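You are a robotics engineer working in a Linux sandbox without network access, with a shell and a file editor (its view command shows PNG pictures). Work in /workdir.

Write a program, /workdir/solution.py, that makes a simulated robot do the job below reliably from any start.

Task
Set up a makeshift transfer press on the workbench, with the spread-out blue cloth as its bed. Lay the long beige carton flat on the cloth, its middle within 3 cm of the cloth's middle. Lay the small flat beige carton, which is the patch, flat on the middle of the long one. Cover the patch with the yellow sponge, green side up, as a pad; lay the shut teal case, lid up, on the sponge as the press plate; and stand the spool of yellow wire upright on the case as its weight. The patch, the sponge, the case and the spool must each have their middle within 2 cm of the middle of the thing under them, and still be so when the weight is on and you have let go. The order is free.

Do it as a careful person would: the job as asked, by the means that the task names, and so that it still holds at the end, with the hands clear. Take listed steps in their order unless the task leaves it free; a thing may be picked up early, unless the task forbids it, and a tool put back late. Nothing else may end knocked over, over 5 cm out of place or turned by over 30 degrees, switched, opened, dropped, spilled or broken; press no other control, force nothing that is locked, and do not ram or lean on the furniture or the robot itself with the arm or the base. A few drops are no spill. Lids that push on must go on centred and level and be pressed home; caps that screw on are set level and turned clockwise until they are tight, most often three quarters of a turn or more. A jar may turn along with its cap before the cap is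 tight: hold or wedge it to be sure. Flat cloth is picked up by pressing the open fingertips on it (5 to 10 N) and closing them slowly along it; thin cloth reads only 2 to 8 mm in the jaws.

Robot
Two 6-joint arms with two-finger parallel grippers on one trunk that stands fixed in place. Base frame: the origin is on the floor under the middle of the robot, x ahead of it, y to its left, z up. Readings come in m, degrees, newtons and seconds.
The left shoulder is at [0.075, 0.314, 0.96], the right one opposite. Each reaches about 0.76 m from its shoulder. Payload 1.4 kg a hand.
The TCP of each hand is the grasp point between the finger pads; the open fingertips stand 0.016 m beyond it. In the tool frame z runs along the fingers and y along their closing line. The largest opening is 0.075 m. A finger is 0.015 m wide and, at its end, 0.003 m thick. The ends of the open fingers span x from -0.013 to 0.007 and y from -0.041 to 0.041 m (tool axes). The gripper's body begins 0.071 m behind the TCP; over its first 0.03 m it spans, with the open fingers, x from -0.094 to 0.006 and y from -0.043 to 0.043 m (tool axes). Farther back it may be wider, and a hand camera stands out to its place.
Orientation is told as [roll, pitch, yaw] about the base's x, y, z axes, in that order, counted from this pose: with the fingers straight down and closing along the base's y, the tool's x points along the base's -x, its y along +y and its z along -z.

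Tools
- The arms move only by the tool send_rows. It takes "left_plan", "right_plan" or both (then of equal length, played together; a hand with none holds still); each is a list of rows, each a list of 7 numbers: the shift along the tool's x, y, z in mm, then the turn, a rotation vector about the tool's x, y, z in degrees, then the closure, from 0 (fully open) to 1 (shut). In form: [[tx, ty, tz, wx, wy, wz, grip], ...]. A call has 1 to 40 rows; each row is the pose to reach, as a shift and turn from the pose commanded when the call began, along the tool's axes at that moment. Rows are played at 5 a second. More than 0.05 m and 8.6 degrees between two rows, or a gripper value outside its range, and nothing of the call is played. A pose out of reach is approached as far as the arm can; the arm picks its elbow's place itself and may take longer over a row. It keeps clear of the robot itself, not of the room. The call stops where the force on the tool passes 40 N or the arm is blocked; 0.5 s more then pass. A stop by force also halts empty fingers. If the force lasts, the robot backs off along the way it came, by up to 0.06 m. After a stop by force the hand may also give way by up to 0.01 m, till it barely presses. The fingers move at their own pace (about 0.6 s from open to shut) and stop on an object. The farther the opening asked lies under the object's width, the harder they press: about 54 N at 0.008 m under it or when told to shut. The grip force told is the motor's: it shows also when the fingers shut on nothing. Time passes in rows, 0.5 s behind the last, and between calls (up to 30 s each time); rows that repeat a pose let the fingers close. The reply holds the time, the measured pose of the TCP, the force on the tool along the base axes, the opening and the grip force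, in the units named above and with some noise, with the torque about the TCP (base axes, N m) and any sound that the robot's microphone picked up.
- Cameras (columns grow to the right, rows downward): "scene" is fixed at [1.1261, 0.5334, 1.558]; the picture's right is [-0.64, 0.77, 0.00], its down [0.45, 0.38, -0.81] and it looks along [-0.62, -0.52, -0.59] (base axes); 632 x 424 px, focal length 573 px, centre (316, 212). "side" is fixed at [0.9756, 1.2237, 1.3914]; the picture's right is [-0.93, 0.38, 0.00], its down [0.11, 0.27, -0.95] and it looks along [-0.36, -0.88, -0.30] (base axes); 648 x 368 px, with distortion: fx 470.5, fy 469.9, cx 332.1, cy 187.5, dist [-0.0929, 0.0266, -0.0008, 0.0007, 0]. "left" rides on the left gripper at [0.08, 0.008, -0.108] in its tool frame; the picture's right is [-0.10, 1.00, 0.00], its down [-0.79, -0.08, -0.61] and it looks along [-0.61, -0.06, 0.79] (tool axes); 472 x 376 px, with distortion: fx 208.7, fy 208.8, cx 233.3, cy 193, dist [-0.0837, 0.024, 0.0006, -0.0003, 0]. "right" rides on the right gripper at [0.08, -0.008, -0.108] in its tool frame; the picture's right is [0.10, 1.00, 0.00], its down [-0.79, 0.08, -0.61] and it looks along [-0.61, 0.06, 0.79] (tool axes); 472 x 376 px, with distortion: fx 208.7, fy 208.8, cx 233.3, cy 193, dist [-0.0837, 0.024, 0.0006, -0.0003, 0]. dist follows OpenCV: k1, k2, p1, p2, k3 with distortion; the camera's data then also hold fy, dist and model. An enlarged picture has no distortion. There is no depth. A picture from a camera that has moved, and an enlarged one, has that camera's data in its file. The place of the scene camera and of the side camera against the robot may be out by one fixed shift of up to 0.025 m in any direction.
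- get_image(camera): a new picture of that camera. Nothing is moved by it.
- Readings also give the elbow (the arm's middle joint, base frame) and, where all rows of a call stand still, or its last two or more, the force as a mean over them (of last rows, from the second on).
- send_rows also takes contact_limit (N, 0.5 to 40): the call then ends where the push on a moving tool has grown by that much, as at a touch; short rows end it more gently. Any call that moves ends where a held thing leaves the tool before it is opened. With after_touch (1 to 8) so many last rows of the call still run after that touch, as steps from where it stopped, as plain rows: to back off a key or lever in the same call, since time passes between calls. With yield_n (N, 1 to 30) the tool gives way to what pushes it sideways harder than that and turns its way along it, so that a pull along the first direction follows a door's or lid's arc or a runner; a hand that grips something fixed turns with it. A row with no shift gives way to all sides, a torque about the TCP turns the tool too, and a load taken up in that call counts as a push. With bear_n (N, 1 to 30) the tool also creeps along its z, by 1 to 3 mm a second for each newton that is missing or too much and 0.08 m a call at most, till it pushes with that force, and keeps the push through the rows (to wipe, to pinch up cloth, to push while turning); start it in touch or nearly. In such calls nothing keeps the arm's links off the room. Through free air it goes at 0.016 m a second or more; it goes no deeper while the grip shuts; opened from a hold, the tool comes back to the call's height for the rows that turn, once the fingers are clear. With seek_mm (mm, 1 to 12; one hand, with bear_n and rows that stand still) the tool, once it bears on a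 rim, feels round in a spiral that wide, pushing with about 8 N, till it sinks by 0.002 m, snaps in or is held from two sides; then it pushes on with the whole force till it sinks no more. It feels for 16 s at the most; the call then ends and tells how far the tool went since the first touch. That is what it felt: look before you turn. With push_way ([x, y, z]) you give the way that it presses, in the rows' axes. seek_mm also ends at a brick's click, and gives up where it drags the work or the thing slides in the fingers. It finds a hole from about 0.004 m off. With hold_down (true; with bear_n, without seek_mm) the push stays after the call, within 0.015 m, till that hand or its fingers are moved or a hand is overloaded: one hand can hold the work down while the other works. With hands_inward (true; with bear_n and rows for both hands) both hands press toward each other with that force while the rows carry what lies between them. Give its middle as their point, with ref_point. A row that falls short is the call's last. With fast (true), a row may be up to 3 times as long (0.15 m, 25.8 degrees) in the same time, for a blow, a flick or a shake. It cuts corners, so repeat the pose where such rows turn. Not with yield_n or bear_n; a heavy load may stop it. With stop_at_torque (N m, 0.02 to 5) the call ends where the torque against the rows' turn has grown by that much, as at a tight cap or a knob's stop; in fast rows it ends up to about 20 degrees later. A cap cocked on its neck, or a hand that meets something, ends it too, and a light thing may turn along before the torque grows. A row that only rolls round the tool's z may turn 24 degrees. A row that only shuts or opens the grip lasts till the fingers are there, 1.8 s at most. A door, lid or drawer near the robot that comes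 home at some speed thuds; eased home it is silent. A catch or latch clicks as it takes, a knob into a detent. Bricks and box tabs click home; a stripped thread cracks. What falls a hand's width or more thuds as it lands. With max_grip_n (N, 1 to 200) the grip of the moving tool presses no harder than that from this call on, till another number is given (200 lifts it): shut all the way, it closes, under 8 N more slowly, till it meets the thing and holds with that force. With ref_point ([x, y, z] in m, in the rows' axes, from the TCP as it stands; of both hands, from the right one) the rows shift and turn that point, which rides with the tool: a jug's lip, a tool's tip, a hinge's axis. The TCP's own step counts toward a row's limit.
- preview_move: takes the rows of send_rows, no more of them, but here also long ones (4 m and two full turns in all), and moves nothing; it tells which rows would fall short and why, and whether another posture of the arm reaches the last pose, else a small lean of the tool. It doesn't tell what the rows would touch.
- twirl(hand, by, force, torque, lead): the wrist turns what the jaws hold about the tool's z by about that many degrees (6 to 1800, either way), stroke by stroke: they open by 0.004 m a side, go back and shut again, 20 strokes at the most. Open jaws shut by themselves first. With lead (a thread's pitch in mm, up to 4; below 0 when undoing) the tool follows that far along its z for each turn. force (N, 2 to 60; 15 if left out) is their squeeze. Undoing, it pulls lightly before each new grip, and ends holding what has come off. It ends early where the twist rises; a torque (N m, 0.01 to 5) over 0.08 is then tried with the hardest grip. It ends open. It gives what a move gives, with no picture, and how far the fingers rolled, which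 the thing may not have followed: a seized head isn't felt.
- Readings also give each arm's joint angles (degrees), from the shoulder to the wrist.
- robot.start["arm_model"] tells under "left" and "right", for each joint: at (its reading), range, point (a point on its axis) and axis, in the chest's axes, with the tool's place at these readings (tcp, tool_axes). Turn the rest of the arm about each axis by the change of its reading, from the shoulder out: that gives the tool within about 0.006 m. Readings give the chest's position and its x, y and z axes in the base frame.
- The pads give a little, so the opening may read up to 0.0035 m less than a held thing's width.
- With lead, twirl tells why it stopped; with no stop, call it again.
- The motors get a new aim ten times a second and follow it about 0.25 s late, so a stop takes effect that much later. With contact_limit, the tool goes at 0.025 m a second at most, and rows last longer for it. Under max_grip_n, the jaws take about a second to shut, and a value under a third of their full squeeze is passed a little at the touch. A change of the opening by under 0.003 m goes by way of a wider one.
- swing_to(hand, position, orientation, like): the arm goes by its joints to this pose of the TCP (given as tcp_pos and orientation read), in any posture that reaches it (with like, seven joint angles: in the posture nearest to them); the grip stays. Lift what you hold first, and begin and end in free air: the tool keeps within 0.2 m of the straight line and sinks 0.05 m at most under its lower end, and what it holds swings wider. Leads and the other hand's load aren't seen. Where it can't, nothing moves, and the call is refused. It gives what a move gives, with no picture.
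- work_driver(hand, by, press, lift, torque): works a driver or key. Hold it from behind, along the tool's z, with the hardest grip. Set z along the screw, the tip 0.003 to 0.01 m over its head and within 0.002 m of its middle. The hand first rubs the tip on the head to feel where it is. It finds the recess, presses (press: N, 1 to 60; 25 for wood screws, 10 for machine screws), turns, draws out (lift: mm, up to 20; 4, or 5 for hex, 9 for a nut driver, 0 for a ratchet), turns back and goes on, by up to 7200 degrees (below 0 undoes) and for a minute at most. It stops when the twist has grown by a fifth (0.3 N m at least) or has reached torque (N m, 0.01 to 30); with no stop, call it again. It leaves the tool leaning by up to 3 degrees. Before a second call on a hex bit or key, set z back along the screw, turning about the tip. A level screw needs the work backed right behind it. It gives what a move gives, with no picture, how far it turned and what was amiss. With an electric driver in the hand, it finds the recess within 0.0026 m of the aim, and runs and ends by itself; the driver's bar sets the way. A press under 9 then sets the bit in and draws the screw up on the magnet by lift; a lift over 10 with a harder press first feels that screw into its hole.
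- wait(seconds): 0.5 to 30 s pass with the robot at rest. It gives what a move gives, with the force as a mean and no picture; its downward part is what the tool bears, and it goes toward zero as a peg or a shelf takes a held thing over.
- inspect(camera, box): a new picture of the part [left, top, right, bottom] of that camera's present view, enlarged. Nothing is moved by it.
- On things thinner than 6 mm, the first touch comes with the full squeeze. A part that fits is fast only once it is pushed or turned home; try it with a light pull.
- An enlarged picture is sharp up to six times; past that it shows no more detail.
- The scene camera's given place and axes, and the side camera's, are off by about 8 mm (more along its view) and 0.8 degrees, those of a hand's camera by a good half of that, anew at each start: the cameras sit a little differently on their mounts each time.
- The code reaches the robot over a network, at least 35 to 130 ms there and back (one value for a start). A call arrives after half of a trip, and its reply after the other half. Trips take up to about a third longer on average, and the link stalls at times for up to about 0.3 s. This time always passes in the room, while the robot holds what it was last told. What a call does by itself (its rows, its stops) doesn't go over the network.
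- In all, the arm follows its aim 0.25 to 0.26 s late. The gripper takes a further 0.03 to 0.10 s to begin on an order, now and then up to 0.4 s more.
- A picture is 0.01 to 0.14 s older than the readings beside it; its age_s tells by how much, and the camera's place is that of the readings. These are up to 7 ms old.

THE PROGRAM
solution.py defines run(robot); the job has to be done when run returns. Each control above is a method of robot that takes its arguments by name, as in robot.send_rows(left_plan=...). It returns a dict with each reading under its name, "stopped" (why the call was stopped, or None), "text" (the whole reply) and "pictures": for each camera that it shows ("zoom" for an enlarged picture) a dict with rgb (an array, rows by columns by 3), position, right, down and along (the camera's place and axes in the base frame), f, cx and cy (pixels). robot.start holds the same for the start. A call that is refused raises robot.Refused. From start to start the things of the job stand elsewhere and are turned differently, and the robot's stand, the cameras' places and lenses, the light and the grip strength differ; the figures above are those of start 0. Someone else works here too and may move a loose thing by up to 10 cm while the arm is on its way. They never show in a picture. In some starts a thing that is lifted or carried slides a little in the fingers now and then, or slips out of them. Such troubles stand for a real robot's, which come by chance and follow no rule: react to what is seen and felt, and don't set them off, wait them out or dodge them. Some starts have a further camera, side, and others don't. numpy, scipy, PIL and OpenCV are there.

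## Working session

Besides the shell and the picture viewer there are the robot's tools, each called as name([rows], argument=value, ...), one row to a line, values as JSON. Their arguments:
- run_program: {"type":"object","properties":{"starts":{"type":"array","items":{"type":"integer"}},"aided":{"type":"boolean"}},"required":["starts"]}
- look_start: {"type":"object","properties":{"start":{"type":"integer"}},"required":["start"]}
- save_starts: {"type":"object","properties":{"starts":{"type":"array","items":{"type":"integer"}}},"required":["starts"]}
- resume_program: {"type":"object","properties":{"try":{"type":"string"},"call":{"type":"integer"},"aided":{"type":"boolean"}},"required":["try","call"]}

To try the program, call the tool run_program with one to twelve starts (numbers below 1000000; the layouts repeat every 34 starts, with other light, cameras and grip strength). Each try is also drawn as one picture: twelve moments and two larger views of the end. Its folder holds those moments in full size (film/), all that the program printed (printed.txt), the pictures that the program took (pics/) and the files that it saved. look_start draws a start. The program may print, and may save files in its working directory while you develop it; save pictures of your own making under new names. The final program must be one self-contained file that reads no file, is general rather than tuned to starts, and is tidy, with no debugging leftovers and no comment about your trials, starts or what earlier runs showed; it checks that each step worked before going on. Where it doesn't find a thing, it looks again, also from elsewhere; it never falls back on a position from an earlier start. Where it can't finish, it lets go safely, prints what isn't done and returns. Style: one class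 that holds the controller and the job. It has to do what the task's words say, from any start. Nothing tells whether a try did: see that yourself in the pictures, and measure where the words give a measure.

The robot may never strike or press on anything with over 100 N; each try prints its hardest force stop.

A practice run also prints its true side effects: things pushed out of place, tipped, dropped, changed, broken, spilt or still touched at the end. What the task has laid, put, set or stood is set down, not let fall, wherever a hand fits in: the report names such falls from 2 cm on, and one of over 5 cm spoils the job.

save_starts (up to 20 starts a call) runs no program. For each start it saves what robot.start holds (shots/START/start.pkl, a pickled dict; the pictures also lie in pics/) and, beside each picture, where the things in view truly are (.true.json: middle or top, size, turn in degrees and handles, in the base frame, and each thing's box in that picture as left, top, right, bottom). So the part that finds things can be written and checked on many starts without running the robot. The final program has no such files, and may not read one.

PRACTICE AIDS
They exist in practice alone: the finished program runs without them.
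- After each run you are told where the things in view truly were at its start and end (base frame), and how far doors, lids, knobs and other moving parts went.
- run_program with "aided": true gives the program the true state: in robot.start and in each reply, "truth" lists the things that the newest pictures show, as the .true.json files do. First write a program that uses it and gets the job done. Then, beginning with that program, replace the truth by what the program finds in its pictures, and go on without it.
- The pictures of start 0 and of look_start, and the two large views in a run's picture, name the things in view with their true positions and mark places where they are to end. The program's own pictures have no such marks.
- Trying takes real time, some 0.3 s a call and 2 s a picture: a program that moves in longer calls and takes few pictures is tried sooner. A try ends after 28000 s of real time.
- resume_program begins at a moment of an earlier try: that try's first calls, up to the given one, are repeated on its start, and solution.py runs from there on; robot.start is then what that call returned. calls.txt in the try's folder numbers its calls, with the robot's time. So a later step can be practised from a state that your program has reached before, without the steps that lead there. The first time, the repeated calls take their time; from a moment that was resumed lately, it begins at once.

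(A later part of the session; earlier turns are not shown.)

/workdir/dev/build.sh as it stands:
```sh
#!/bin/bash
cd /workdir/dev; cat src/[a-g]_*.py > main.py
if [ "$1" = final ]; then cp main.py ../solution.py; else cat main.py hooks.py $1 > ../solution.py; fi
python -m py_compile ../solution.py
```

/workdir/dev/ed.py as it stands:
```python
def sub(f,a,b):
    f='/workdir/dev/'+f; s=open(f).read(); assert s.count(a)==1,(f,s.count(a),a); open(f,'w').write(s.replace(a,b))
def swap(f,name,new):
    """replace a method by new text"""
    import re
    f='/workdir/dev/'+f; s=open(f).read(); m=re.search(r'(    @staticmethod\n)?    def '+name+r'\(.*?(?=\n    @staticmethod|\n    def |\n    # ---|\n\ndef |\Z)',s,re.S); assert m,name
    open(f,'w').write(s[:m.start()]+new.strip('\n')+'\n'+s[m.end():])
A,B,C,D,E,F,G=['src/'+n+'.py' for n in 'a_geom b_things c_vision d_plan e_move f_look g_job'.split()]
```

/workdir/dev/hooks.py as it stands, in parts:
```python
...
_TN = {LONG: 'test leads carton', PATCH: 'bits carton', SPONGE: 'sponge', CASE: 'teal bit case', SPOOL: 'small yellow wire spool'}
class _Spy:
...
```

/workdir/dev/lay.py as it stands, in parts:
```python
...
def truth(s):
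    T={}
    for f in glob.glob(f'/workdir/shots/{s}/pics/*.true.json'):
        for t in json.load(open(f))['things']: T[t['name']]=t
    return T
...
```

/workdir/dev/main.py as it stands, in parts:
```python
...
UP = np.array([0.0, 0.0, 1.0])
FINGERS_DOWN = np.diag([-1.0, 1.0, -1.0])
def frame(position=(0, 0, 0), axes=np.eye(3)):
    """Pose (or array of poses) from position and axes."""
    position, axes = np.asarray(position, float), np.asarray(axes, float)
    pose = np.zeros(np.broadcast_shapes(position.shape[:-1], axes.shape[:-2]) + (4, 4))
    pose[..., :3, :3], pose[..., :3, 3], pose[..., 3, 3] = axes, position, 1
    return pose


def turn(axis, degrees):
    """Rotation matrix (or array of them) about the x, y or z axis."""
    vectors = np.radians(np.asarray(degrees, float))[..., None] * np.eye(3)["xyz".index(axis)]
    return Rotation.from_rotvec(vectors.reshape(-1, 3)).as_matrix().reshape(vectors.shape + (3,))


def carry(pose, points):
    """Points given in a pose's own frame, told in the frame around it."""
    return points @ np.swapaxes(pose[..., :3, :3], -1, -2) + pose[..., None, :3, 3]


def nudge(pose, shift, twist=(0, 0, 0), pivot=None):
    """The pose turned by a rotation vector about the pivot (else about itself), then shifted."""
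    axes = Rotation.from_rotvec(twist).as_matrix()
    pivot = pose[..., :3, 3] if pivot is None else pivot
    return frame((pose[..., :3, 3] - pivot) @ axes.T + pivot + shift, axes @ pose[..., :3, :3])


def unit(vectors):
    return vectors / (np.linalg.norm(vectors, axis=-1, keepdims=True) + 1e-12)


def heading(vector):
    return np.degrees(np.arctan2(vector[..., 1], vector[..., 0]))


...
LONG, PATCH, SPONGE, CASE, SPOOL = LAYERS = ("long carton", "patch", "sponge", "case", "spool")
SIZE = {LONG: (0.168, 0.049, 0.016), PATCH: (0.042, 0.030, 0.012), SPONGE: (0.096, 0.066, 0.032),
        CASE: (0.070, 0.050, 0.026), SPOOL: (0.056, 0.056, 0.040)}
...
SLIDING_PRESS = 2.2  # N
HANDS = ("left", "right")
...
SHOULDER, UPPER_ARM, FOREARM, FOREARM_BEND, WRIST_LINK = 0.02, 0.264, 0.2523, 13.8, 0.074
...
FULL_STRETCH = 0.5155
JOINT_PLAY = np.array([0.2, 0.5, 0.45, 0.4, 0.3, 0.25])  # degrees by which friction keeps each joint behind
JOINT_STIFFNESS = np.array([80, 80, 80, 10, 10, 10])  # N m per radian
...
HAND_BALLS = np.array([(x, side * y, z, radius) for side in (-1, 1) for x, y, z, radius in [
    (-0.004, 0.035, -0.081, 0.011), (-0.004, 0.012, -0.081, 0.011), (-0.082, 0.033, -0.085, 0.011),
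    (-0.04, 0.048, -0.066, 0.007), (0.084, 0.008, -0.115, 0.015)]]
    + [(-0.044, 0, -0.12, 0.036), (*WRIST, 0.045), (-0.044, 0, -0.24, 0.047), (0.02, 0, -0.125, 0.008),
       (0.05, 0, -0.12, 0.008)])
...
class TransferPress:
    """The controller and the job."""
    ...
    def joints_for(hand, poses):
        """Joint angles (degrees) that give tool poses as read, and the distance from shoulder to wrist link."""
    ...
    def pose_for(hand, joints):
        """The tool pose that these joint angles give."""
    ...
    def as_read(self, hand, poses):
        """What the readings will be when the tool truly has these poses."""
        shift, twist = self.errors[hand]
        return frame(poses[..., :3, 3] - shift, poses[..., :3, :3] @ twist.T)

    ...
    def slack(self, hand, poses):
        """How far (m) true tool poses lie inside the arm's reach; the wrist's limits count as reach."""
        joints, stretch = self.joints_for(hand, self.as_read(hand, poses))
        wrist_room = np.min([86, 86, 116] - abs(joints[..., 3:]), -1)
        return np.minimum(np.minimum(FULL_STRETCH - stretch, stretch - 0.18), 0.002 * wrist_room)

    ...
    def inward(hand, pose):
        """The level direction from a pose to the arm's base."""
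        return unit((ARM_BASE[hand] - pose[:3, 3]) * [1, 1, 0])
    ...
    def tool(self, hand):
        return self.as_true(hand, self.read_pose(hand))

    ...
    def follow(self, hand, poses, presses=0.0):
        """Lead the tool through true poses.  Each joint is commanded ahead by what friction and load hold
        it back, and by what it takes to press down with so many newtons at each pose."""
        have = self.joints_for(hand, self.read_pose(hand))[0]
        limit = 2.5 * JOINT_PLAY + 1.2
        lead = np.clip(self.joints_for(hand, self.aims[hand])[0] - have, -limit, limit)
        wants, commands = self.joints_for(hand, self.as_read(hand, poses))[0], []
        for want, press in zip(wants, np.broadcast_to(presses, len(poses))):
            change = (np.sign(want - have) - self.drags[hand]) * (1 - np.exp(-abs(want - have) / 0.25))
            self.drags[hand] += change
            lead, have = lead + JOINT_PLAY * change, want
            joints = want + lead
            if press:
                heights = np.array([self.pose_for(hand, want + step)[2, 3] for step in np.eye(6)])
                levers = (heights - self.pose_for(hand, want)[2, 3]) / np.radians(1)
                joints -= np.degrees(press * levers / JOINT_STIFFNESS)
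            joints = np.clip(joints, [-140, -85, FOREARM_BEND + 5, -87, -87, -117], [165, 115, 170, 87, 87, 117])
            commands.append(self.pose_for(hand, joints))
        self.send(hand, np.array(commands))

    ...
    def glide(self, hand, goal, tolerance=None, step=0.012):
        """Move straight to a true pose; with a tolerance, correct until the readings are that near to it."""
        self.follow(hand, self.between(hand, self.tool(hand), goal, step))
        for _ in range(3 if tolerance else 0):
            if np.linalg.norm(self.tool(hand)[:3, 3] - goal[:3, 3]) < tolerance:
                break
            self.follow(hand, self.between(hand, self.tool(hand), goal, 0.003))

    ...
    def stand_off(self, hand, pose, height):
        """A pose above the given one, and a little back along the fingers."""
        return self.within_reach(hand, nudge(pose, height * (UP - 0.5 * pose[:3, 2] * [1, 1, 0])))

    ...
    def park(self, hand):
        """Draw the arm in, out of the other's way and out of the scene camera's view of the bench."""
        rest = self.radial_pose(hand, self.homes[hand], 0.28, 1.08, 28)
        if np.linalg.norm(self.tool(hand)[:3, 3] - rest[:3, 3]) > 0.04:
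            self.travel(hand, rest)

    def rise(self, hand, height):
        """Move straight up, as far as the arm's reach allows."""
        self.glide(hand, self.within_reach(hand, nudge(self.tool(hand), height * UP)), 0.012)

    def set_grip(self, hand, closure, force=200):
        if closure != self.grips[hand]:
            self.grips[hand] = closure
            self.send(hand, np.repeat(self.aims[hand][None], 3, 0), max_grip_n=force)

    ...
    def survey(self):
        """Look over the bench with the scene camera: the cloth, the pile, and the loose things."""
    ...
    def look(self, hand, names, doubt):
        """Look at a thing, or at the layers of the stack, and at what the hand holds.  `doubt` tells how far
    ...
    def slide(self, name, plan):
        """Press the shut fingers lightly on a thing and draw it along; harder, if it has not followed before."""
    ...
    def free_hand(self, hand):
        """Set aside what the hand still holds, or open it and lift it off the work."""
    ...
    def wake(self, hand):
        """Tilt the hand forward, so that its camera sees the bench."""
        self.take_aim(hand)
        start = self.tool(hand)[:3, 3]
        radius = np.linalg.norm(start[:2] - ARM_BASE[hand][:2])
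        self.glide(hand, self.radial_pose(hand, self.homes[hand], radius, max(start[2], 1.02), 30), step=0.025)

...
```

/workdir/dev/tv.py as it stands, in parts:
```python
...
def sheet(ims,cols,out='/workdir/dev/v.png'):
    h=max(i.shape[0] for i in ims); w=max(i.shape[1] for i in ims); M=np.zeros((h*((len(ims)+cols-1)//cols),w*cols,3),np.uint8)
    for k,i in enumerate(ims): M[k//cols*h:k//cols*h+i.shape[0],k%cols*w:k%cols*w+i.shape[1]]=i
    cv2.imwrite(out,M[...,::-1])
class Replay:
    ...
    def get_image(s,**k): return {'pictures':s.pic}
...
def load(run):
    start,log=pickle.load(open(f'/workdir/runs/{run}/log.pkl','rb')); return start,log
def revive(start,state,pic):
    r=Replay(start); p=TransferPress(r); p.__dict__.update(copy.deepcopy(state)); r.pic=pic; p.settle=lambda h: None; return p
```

View /workdir/runs/025_start44/film.png

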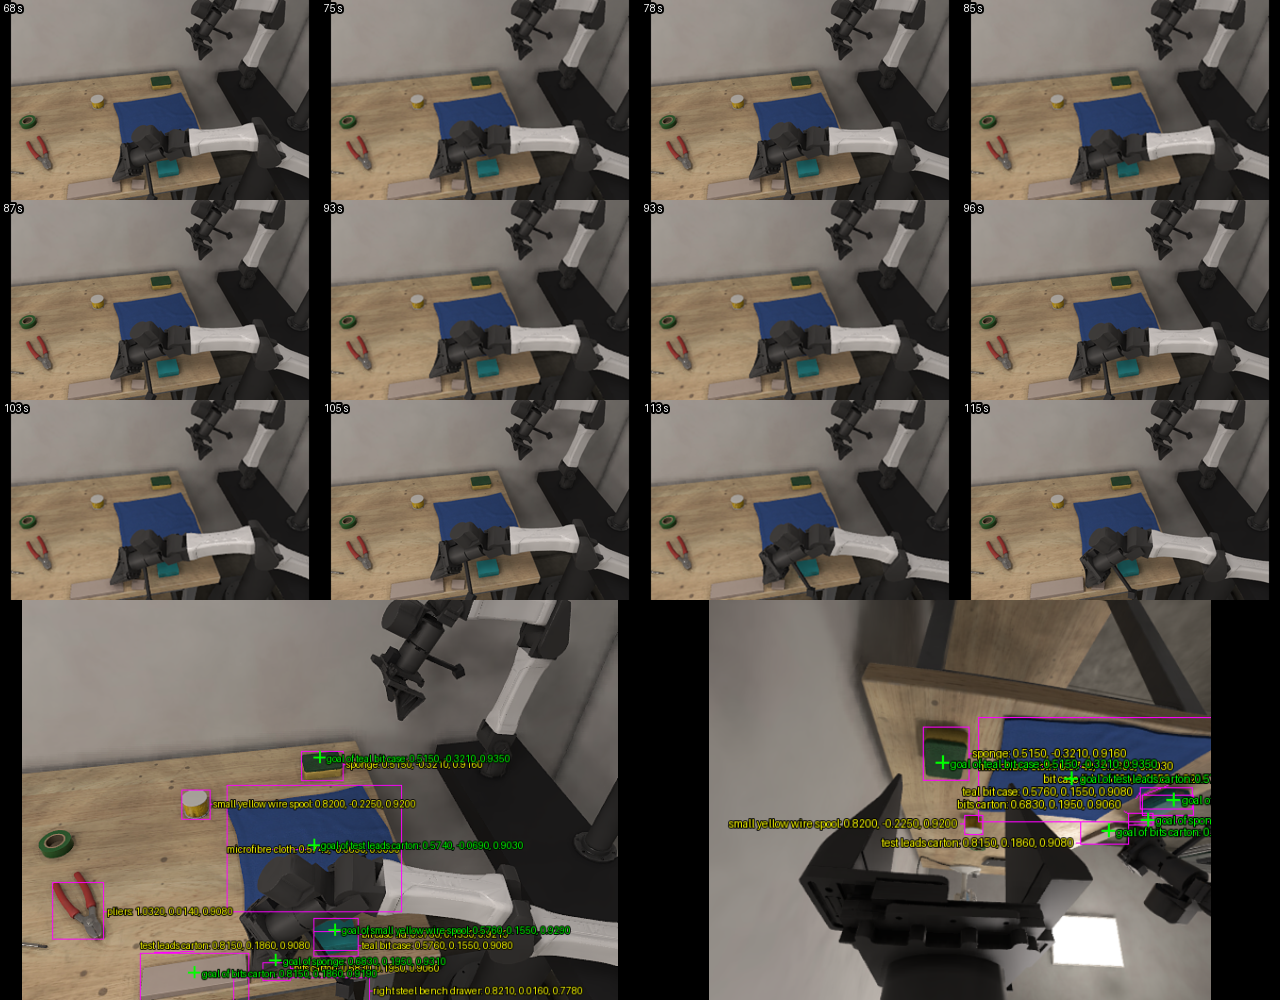

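```bash
cd /workdir/dev; tail -22 ../runs/025_start44/verbose.txt | cut -c1-220 | grep -v '^ '
```

```text
[2] glide left [ 723.5  197.5 1019.1] y95 t57.8 miss [-0.6  0.2  0.5] calls 1 slack 17 F [3.1, -1.3, -0.8] gap 0.0
[3] glide left [ 723.5  197.5 1019.1] y95 t58.0 miss [0.9 0.7 1.2] calls 1 slack 17 F [13.4, -3.3, 3.1] gap 0.0
[5] glide left [748.4 192.6 959.1] y95 t58.0 miss [1.2 0.  0.1] calls 2 slack 15 F [-10.1, 2.0, -1.3] gap 0.0
[7] look left True err [ -7.6   8.6 -22.1] [4.5 3.5 1.7] {'long carton': 0.91}
[7]        long carton [817.1 192.  900. ] y1 t0.0 TRUE [825. 184. 908.] y180 t0
[9] glide left [760.9 190.2 932.1] y95 t58.0 miss [ 0.7 -0.6  1.3] calls 1 slack 9 F [-9.3, 2.7, -1.6] gap 0.0
[11] glide left [746.9 192.8 961.9] y94 t59.0 miss [-4.4  0.9  0.7] calls 1 slack 18 F [-16.5, 3.9, -2.5] gap 0.0
[13] glide left [ 721.5  198.5 1019.1] y95 t57.8 miss [  1.6  -1.6 -15.4] calls 1 slack 18 F [-1.2, 0.1, -2.3] gap 0.0
[14] glide left [ 721.5  198.5 1019.1] y95 t58.0 miss [ 0.4  0.1 -2.3] calls 1 slack 18 F [14.6, -3.2, 2.7] gap 0.0
[16] glide left [746.4 193.6 959.1] y95 t58.0 miss [2.6 0.1 2.4] calls 2 slack 16 F [4.0, -1.3, 1.0] gap 0.0
[18] look left True err [ -6.9  10.2 -22.3] [4.5 3.4 1.6] {'long carton': 0.91}
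[18]        long carton [815.1 193.  900. ] y1 t0.0 TRUE [823. 185. 908.] y180 t0
[20] glide left [758.9 191.2 932.1] y95 t58.0 miss [-0.4  1.3  0.5] calls 1 slack 11 F [-17.8, 3.6, -1.5] gap 0.0
[22] glide left [746.9 192.1 960.6] y94 t59.1 miss [-4.4  1.1 -0.3] calls 1 slack 19 F [-6.5, 0.8, -2.2] gap 0.0
[24] glide left [ 695.2  205.5 1021.1] y95 t57.8 miss [  0.1  -0.1 -13.8] calls 1 slack 41 F [11.8, -2.5, 1.9] gap 0.0
[25] glide left [ 695.2  205.5 1021.1] y126 t52.0 miss [-0.2 -0.3 19. ] calls 1 slack 3 F [-13.0, 2.7, -3.5] gap 0.0
[27]    !! send_rows stopped in row 4 (left hand): the force on the tool passed its limit at 40 N (the readings are from after the stop); the commanded pose is now the measured one ['clock: 114.3', "left joints allow a t
[28] glide RAISED Setback('the left arm was stopped')
```

```bash
cd /workdir; ls shots/10/pics runs/025_start44/film; grep -n '!!' runs/025_start44/verbose.txt | cut -c1-900; grep -h "e3" -r runs/*/*.txt shots/*/pics/*.true.json 2>/dev/null | head -3 | cut -c1-200; python -c "
import cv2,numpy as np,glob
a=cv2.imread(sorted(glob.glob('runs/025_start44/film/*'))[-1]); b=[cv2.imread(f) for f in glob.glob('shots/10/pics/*side.png')+glob.glob('shots/0/pics/*side.png')][0]
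b=cv2.resize(b,(int(b.shape[1]*a.shape[0]/b.shape[0]),a.shape[0])); cv2.imwrite('dev/v.png',np.hstack([a,b]))"
```

```text
runs/025_start44/film:
00_68s.png
01_75s.png
02_78s.png
03_85s.png
04_87s.png
05_93s.png
06_93s.png
07_96s.png
08_103s.png
09_105s.png
10_113s.png
11_115s.png

shots/10/pics:
000_left.json
000_left.png
000_left.true.json
000_right.json
000_right.png
000_right.true.json
000_scene.json
000_scene.png
000_scene.true.json
000_side.json
000_side.png
000_side.true.json
17:[27]    !! send_rows stopped in row 4 (left hand): the force on the tool passed its limit at 40 N (the readings are from after the stop); the commanded pose is now the measured one ['clock: 114.3', "left joints allow a turn about the tool's z of: [90.0, -150.0]", 'stops so far: 1, the hardest at 40 N', 'stopped in row 4 (left hand): the force on the tool passed its limit at 40 N (the readings are from after the stop); the commanded pose is now the measured one']
```

View /workdir/dev/v.png

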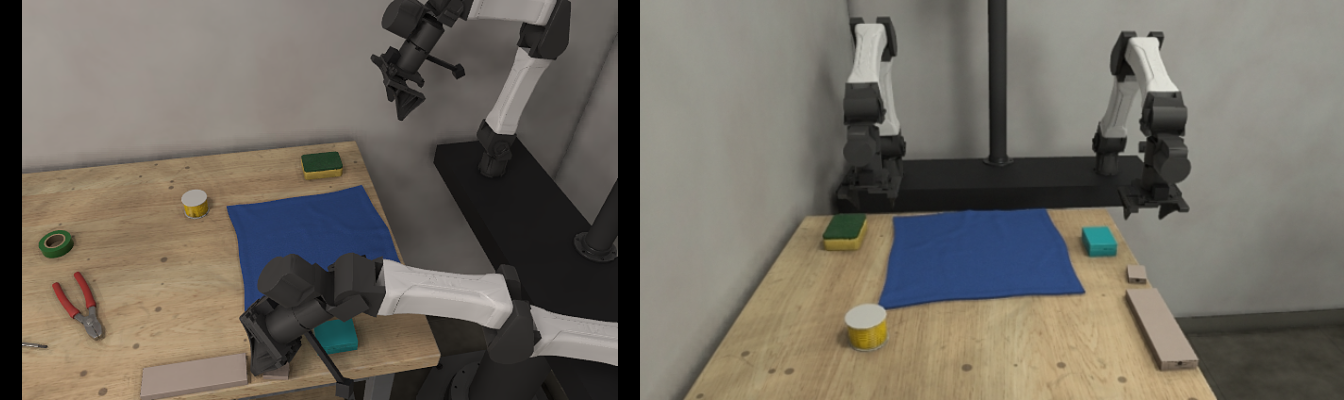

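```bash
cd /workdir/dev; cat > t13.py <<'E'
from tv import *
start,log=load('025_start44'); e=log[-1]; p=revive(start,e[-1],e[4]); h='left'; NAME=LONG
way=unit(-p.tool(h)[:3,2]*[1,1,0]); place=nudge(p.places[LONG],[-.008,.001,0])
spot=place[:3,3]+.016*UP+[-.045,0,0]
axes = turn('z', heading(-way)) @ turn('y', -52) @ FINGERS_DOWN @ turn('z', 30)
tips = np.array(list(product((-0.002, 0.006), (-0.003, 0.003), [0.016]))) @ axes.T
pose = frame(spot - tips[tips[:, 2].argmin()], axes)
for T in (pose,p.stand_off(h,pose,.09),p.stand_off(h,pose,.03)):
    print(T[:3,3]*1000,p.slack(h,T),p.joints_for(h,p.as_read(h,T)), 'lowest', (carry(T,HAND_BALLS[:,:3])[:,2]-HAND_BALLS[:,3]).min())
print(p.places[PATCH][:3,3])
E
python t13.py
```

```text
Traceback (most recent call last):
  File "/workdir/dev/t13.py", line 2, in <module>
    start,log=load('025_start44'); e=log[-1]; p=revive(start,e[-1],e[4]); h='left'; NAME=LONG
              ~~~~^^^^^^^^^^^^^^^
  File "/workdir/dev/tv.py", line 33, in load
    start,log=pickle.load(open(f'/workdir/runs/{run}/log.pkl','rb')); return start,log
                          ~~~~^^^^^^^^^^^^^^^^^^^^^^^^^^^^^^^^^^^^^
FileNotFoundError: [Errno 2] No such file or directory: '/workdir/runs/025_start44/log.pkl'
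```

```bash
cd /workdir/dev; sed -i "s/start,log=load('025_start44'); e=log\[-1\]/start,log=load('018_start44'); e=[e for e in log if e[1]==39][0]/" t13.py; python t13.py
```

```text
[755.73 194.2  931.13] -0.018084976215329895 (array([-11.72,  72.96,  13.8 ,  36.04,   2.86,  28.19]), np.float64(0.5335849762153299)) lowest 0.9264515146299923
[ 695.22  204.86 1021.13] 0.0035736440145557324 (array([-11.92,  53.94,  28.73,  40.14,   3.03,  28.09]), np.float64(0.5119263559854442)) lowest 1.0164515146299924
[724.36 199.46 961.13] 0.0021070084620288254 (array([-11.84,  62.77,  25.97,  34.07,   2.97,  28.13]), np.float64(0.5133929915379711)) lowest 0.9564515146299923
[0.67 0.2  0.9 ]
```

```bash
cd /workdir/dev; python - <<'E'
from ed import *
sub(E,"""            joints = np.clip(joints, [-140, -85, FOREARM_BEND + 5, -87, -87, -117], [165, 115, 170, 87, 87, 117])
            commands.append(self.pose_for(hand, joints))
""","""            joints += max(FOREARM_BEND + 5 - joints[2], 0) * np.array([0, -0.5, 1, -0.5, 0, 0])  # never quite straight
            commands.append(self.pose_for(hand, np.clip(joints, -JOINT_RANGE, JOINT_RANGE)))
""")
sub(B,"JOINT_PLAY = ","JOINT_RANGE = np.array([140, 115, 170, 87, 87, 117])\nJOINT_PLAY = ")
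E
cat > x7.py <<'E'

TRIALS = [(62, 0, 0, 4), (62, 0, 0, 8), (74, 78, 0, 4), (74, -78, 0, 4), (64, 30, .045, 4), (66, 45, .05, 4), (62, 0, .02, 4), (62, 30, 0, 4)]
def run(robot):
    RUN, CALL, NAME, h = '018_start54', 234, SPOOL, 'right'
    start, log = pickle.load(open(f'/workdir/runs/{RUN}/log.pkl', 'rb'))
    st = [e for e in log if e[1] == CALL][0][-1]
    spy = _Spy(robot); spy.start = start
    p = TransferPress(spy); p.__dict__.update(st)
    def true():
        spy.get_image(camera='scene'); return np.array(spy.truth[_TN[NAME]]['centre'])
    p.readings = spy.wait(seconds=0.5); way = -p.tool(h)[:3, 2] * [1, 1, 0]; way = unit(way)
    for tilt, roll, gap, press in TRIALS:
        place = p.places[NAME]; inw = p.inward(h, place); way = inw
        spot = place[:3, 3] + SIZE[NAME][2] * UP - 0.003 * inw
        axes = turn('z', heading(-way)) @ turn('y', -tilt) @ FINGERS_DOWN @ turn('z', roll)
        if gap and roll: tips = np.array(list(product((-0.002, 0.006), [np.sign(axes[2, 1]) * gap / 2], [0.016]))) @ axes.T
        else: tips = np.array(list(product((-0.002, 0.006), (-0.003, 0.003), [0.016]))) @ axes.T
        pose = frame(spot - tips[tips[:, 2].argmin()], axes)
        high = p.stand_off(h, pose, 0.09)
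        p.glide(h, frame(high[:3, 3], p.tool(h)[:3, :3])); p.glide(h, high); p.set_grip(h, 1 - gap / .075, 10)
        p.glide(h, p.stand_off(h, pose, 0.04), 0.004); p.look(h, [NAME], 0.012); t0 = true()
        p.glide(h, nudge(pose, 0.003 * UP), 0.0025, step=0.006); a = p.tool(h)[:3, 3]; spy.get_image(camera=h)
        rows = np.arange(22); shares, presses = np.interp(rows, (7, 18), (0, 1)), np.interp(rows, (0, 4), (0, 1))
        p.follow(h, nudge(pose, shares[:, None] * 0.022 * inw), press * presses); b = p.tool(h)[:3, 3]; spy.get_image(camera=h)
        p.follow(h, nudge(pose, np.ones((4, 1)) * 0.022 * inw), press * np.linspace(.75, 0, 4))
        p.rise(h, 0.04); d = true() - t0; p.places[NAME] = nudge(place, d)
        print(tilt, roll, gap, press, f'lean {np.degrees(np.arcsin(axes[2,1])):.0f} slack {p.slack(h, pose)*1000:.0f} tool', (b - a) * 1000, 'thing', d * 1000)
E
./build.sh x7.py
```

```text
(no output)
```

resume_program(try="018_start54", call=234, aided=true)

```text
start 54: the program crashed; ended at 490 s after 57 calls; force stops 0; side effects: none; picture: runs/027_start54/film.png
truly, at the start (base frame, m): test leads carton middle [0.732, 0.137, 0.908], turned 90.0 degrees; microfibre cloth middle [0.574, -0.069, 0.903], its own corners [[0.754, -0.224, 0.903], [0.727, 0.099, 0.904], [0.405, 0.079, 0.903], [0.431, -0.243, 0.905]], 100% lying open; bits carton middle [0.725, 0.192, 0.906], turned -85.0 degrees; sponge middle [0.487, -0.31, 0.916]; teal bit case middle [0.522, 0.155, 0.908], turned 90.0 degrees; small yellow wire spool middle [0.735, -0.413, 0.92], turned 179.0 degrees; bit case lid middle [0.522, 0.155, 0.921], turned 90.0 degrees
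truly, at the end (base frame, m): test leads carton middle [0.577, -0.07, 0.913], turned 61.0 degrees; microfibre cloth middle [0.574, -0.069, 0.903], its own corners [[0.754, -0.224, 0.903], [0.727, 0.099, 0.904], [0.405, 0.079, 0.903], [0.431, -0.243, 0.905]], 100% lying open; bits carton middle [0.58, -0.075, 0.927], turned -118.0 degrees; sponge middle [0.582, -0.072, 0.949]; teal bit case middle [0.584, -0.075, 0.973], turned 111.0 degrees; small yellow wire spool middle [0.735, -0.413, 0.92], turned 179.0 degrees; bit case lid middle [0.584, -0.075, 0.986], turned 111.0 degrees; insulating tape middle [1.052, -0.161, 0.909], turned 90.0 degrees; right steel bench drawer middle [0.821, 0.016, 0.778], slid to 0.0 (shut 0.0, open 0.415)
truly, parts that move: right steel bench drawer slides from 0 (shut) to 415 (open) mm: 0 at the start, 0 to 0 on the way, 0 at the end
62 0 0 4 lean 0 slack 24 tool [-24.    5.1 -12.8] thing [0. 0. 0.]
62 0 0 8 lean 0 slack 25 tool [-23.2   2.5 -15. ] thing [0. 0. 0.]
74 78 0 4 lean 70 slack 81 tool [-29.    0.5 -31.5] thing [0. 0. 0.]
Traceback (most recent call last):
  File "solution.py", line 1356, in run
    p.glide(h, frame(high[:3, 3], p.tool(h)[:3, :3])); p.glide(h, high); p.set_grip(h, 1 - gap / .075, 10)
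    ~~~~~~~^^^^^^^^^^^^^^^^^^^^^^^^^^^^^^^^^^^^^^^^^^
  File "solution.py", line 1306, in g
    try: r = f(p, *a, **k)
             ~^^^^^^^^^^^^
  File "solution.py", line 629, in glide
    self.follow(hand, self.between(hand, self.tool(hand), goal, step))
    ~~~~~~~~~~~^^^^^^^^^^^^^^^^^^^^^^^^^^^^^^^^^^^^^^^^^^^^^^^^^^^^^^^
  File "solution.py", line 612, in follow
    self.send(hand, np.array(commands))
    ~~~~~~~~~^^^^^^^^^^^^^^^^^^^^^^^^^^
  File "solution.py", line 592, in send
    raise Setback(f"the {hand} arm was stopped")
<run_path>.Setback: the right arm was stopped
```

```bash
cd /workdir/dev; ls ../runs/027_start54/pics | tr '\n' ' '; grep '!!' ../runs/027_start54/verbose.txt | cut -c1-300; python - <<'E'
import cv2,glob,numpy as np
from tv import sheet
fs=sorted(glob.glob('/workdir/runs/027_start54/pics/*right.png')); print(fs)
sheet([cv2.imread(f)[...,::-1] for f in fs[-6:]],3)
E
```

```text
271_zoom.json 271_zoom.png 279_zoom.json 279_zoom.png 280_scene.json 280_scene.png 282_right.json 282_right.png 284_right.json 284_right.png 288_scene.json 288_scene.png 294_zoom.json 294_zoom.png 295_scene.json 295_scene.png 297_right.json 297_right.png 299_right.json 299_right.png 303_scene.json 303_scene.png 312_zoom.json 312_zoom.png 313_scene.json 313_scene.png 320_right.json 320_right.png 322_right.json 322_right.png 329_scene.json 329_scene.png [56]    !! send_rows stopped in row 14 (right hand): the arm was blocked (forearm on something outside); the commanded pose is now the measured one ['clock: 489.5', "right joints allow a turn about the tool's z of: [40.0, -190.0]", 'the right forearm leant on something, up to 15 N', 'stops so far: 1
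['/workdir/runs/027_start54/pics/282_right.png', '/workdir/runs/027_start54/pics/284_right.png', '/workdir/runs/027_start54/pics/297_right.png', '/workdir/runs/027_start54/pics/299_right.png', '/workdir/runs/027_start54/pics/320_right.png', '/workdir/runs/027_start54/pics/322_right.png']
```

View /workdir/dev/v.png

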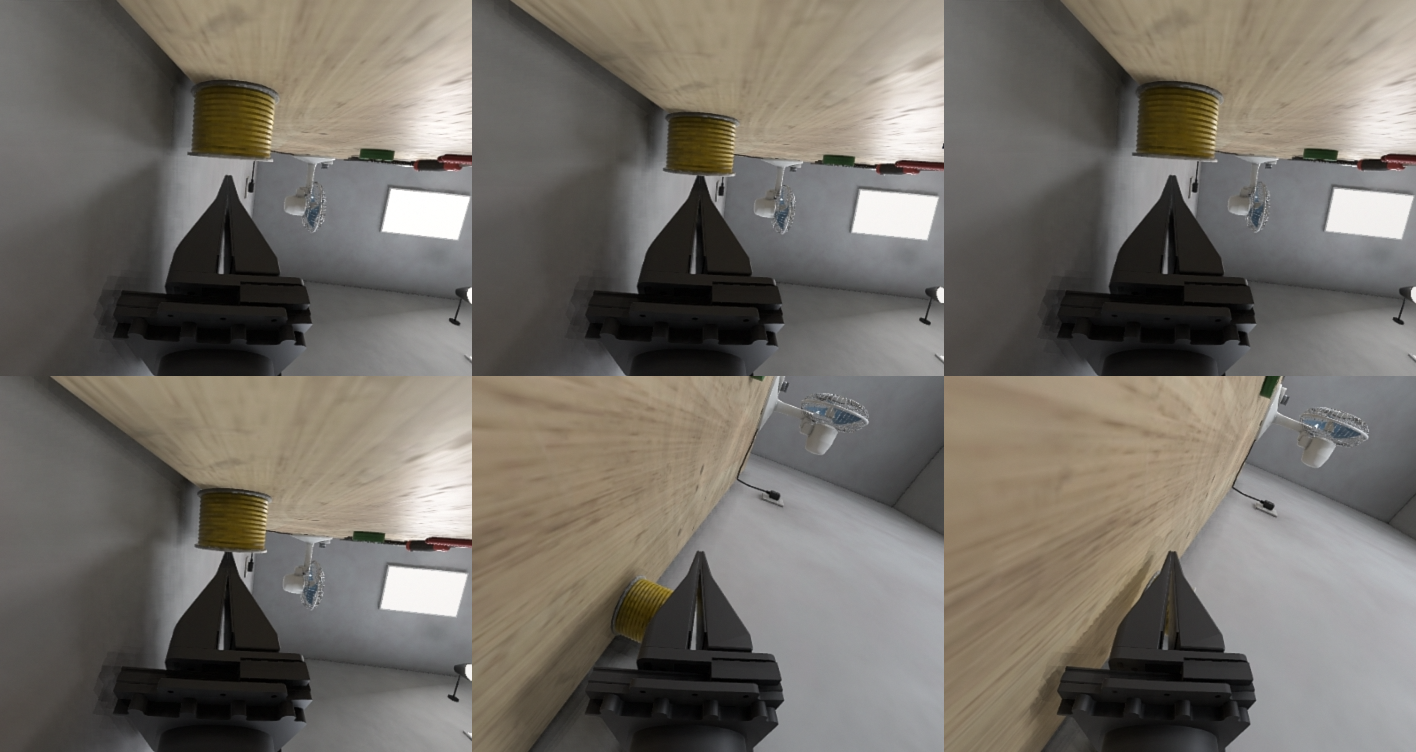

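```bash
cd /workdir/dev; cat > x8.py <<'E'

def run(robot):
    global SLIDING_PRESS
    spy = _Spy(robot); p = TransferPress(spy)
    for h in HANDS: p.wake(h)
    def true(n):
        spy.get_image(camera='scene'); return np.array(spy.truth[_TN[n]]['centre'])
    for name in (SPOOL, LONG):
        for press in (2.2, 5, 10):
            try:
                for h in HANDS: p.free_hand(h); p.park(h)
                p.survey(); t0 = true(name); p.strokes = []; SLIDING_PRESS = press
                plan = p.plan(name, None, sliding=True); p.slide(name, plan); d = true(name) - t0
                print(name, press, f'tilt {np.degrees(np.arccos(-plan.pose[2,2])):.0f} lean {np.degrees(np.arcsin(plan.pose[2,1])):.0f}', plan.stroke * 1000, d * 1000, plan.blockers)
                if np.linalg.norm(d) > 0.5 * np.linalg.norm(plan.stroke): break
            except Setback as e: print(name, press, e)
E
./build.sh x8.py
```

```text
(no output)
```

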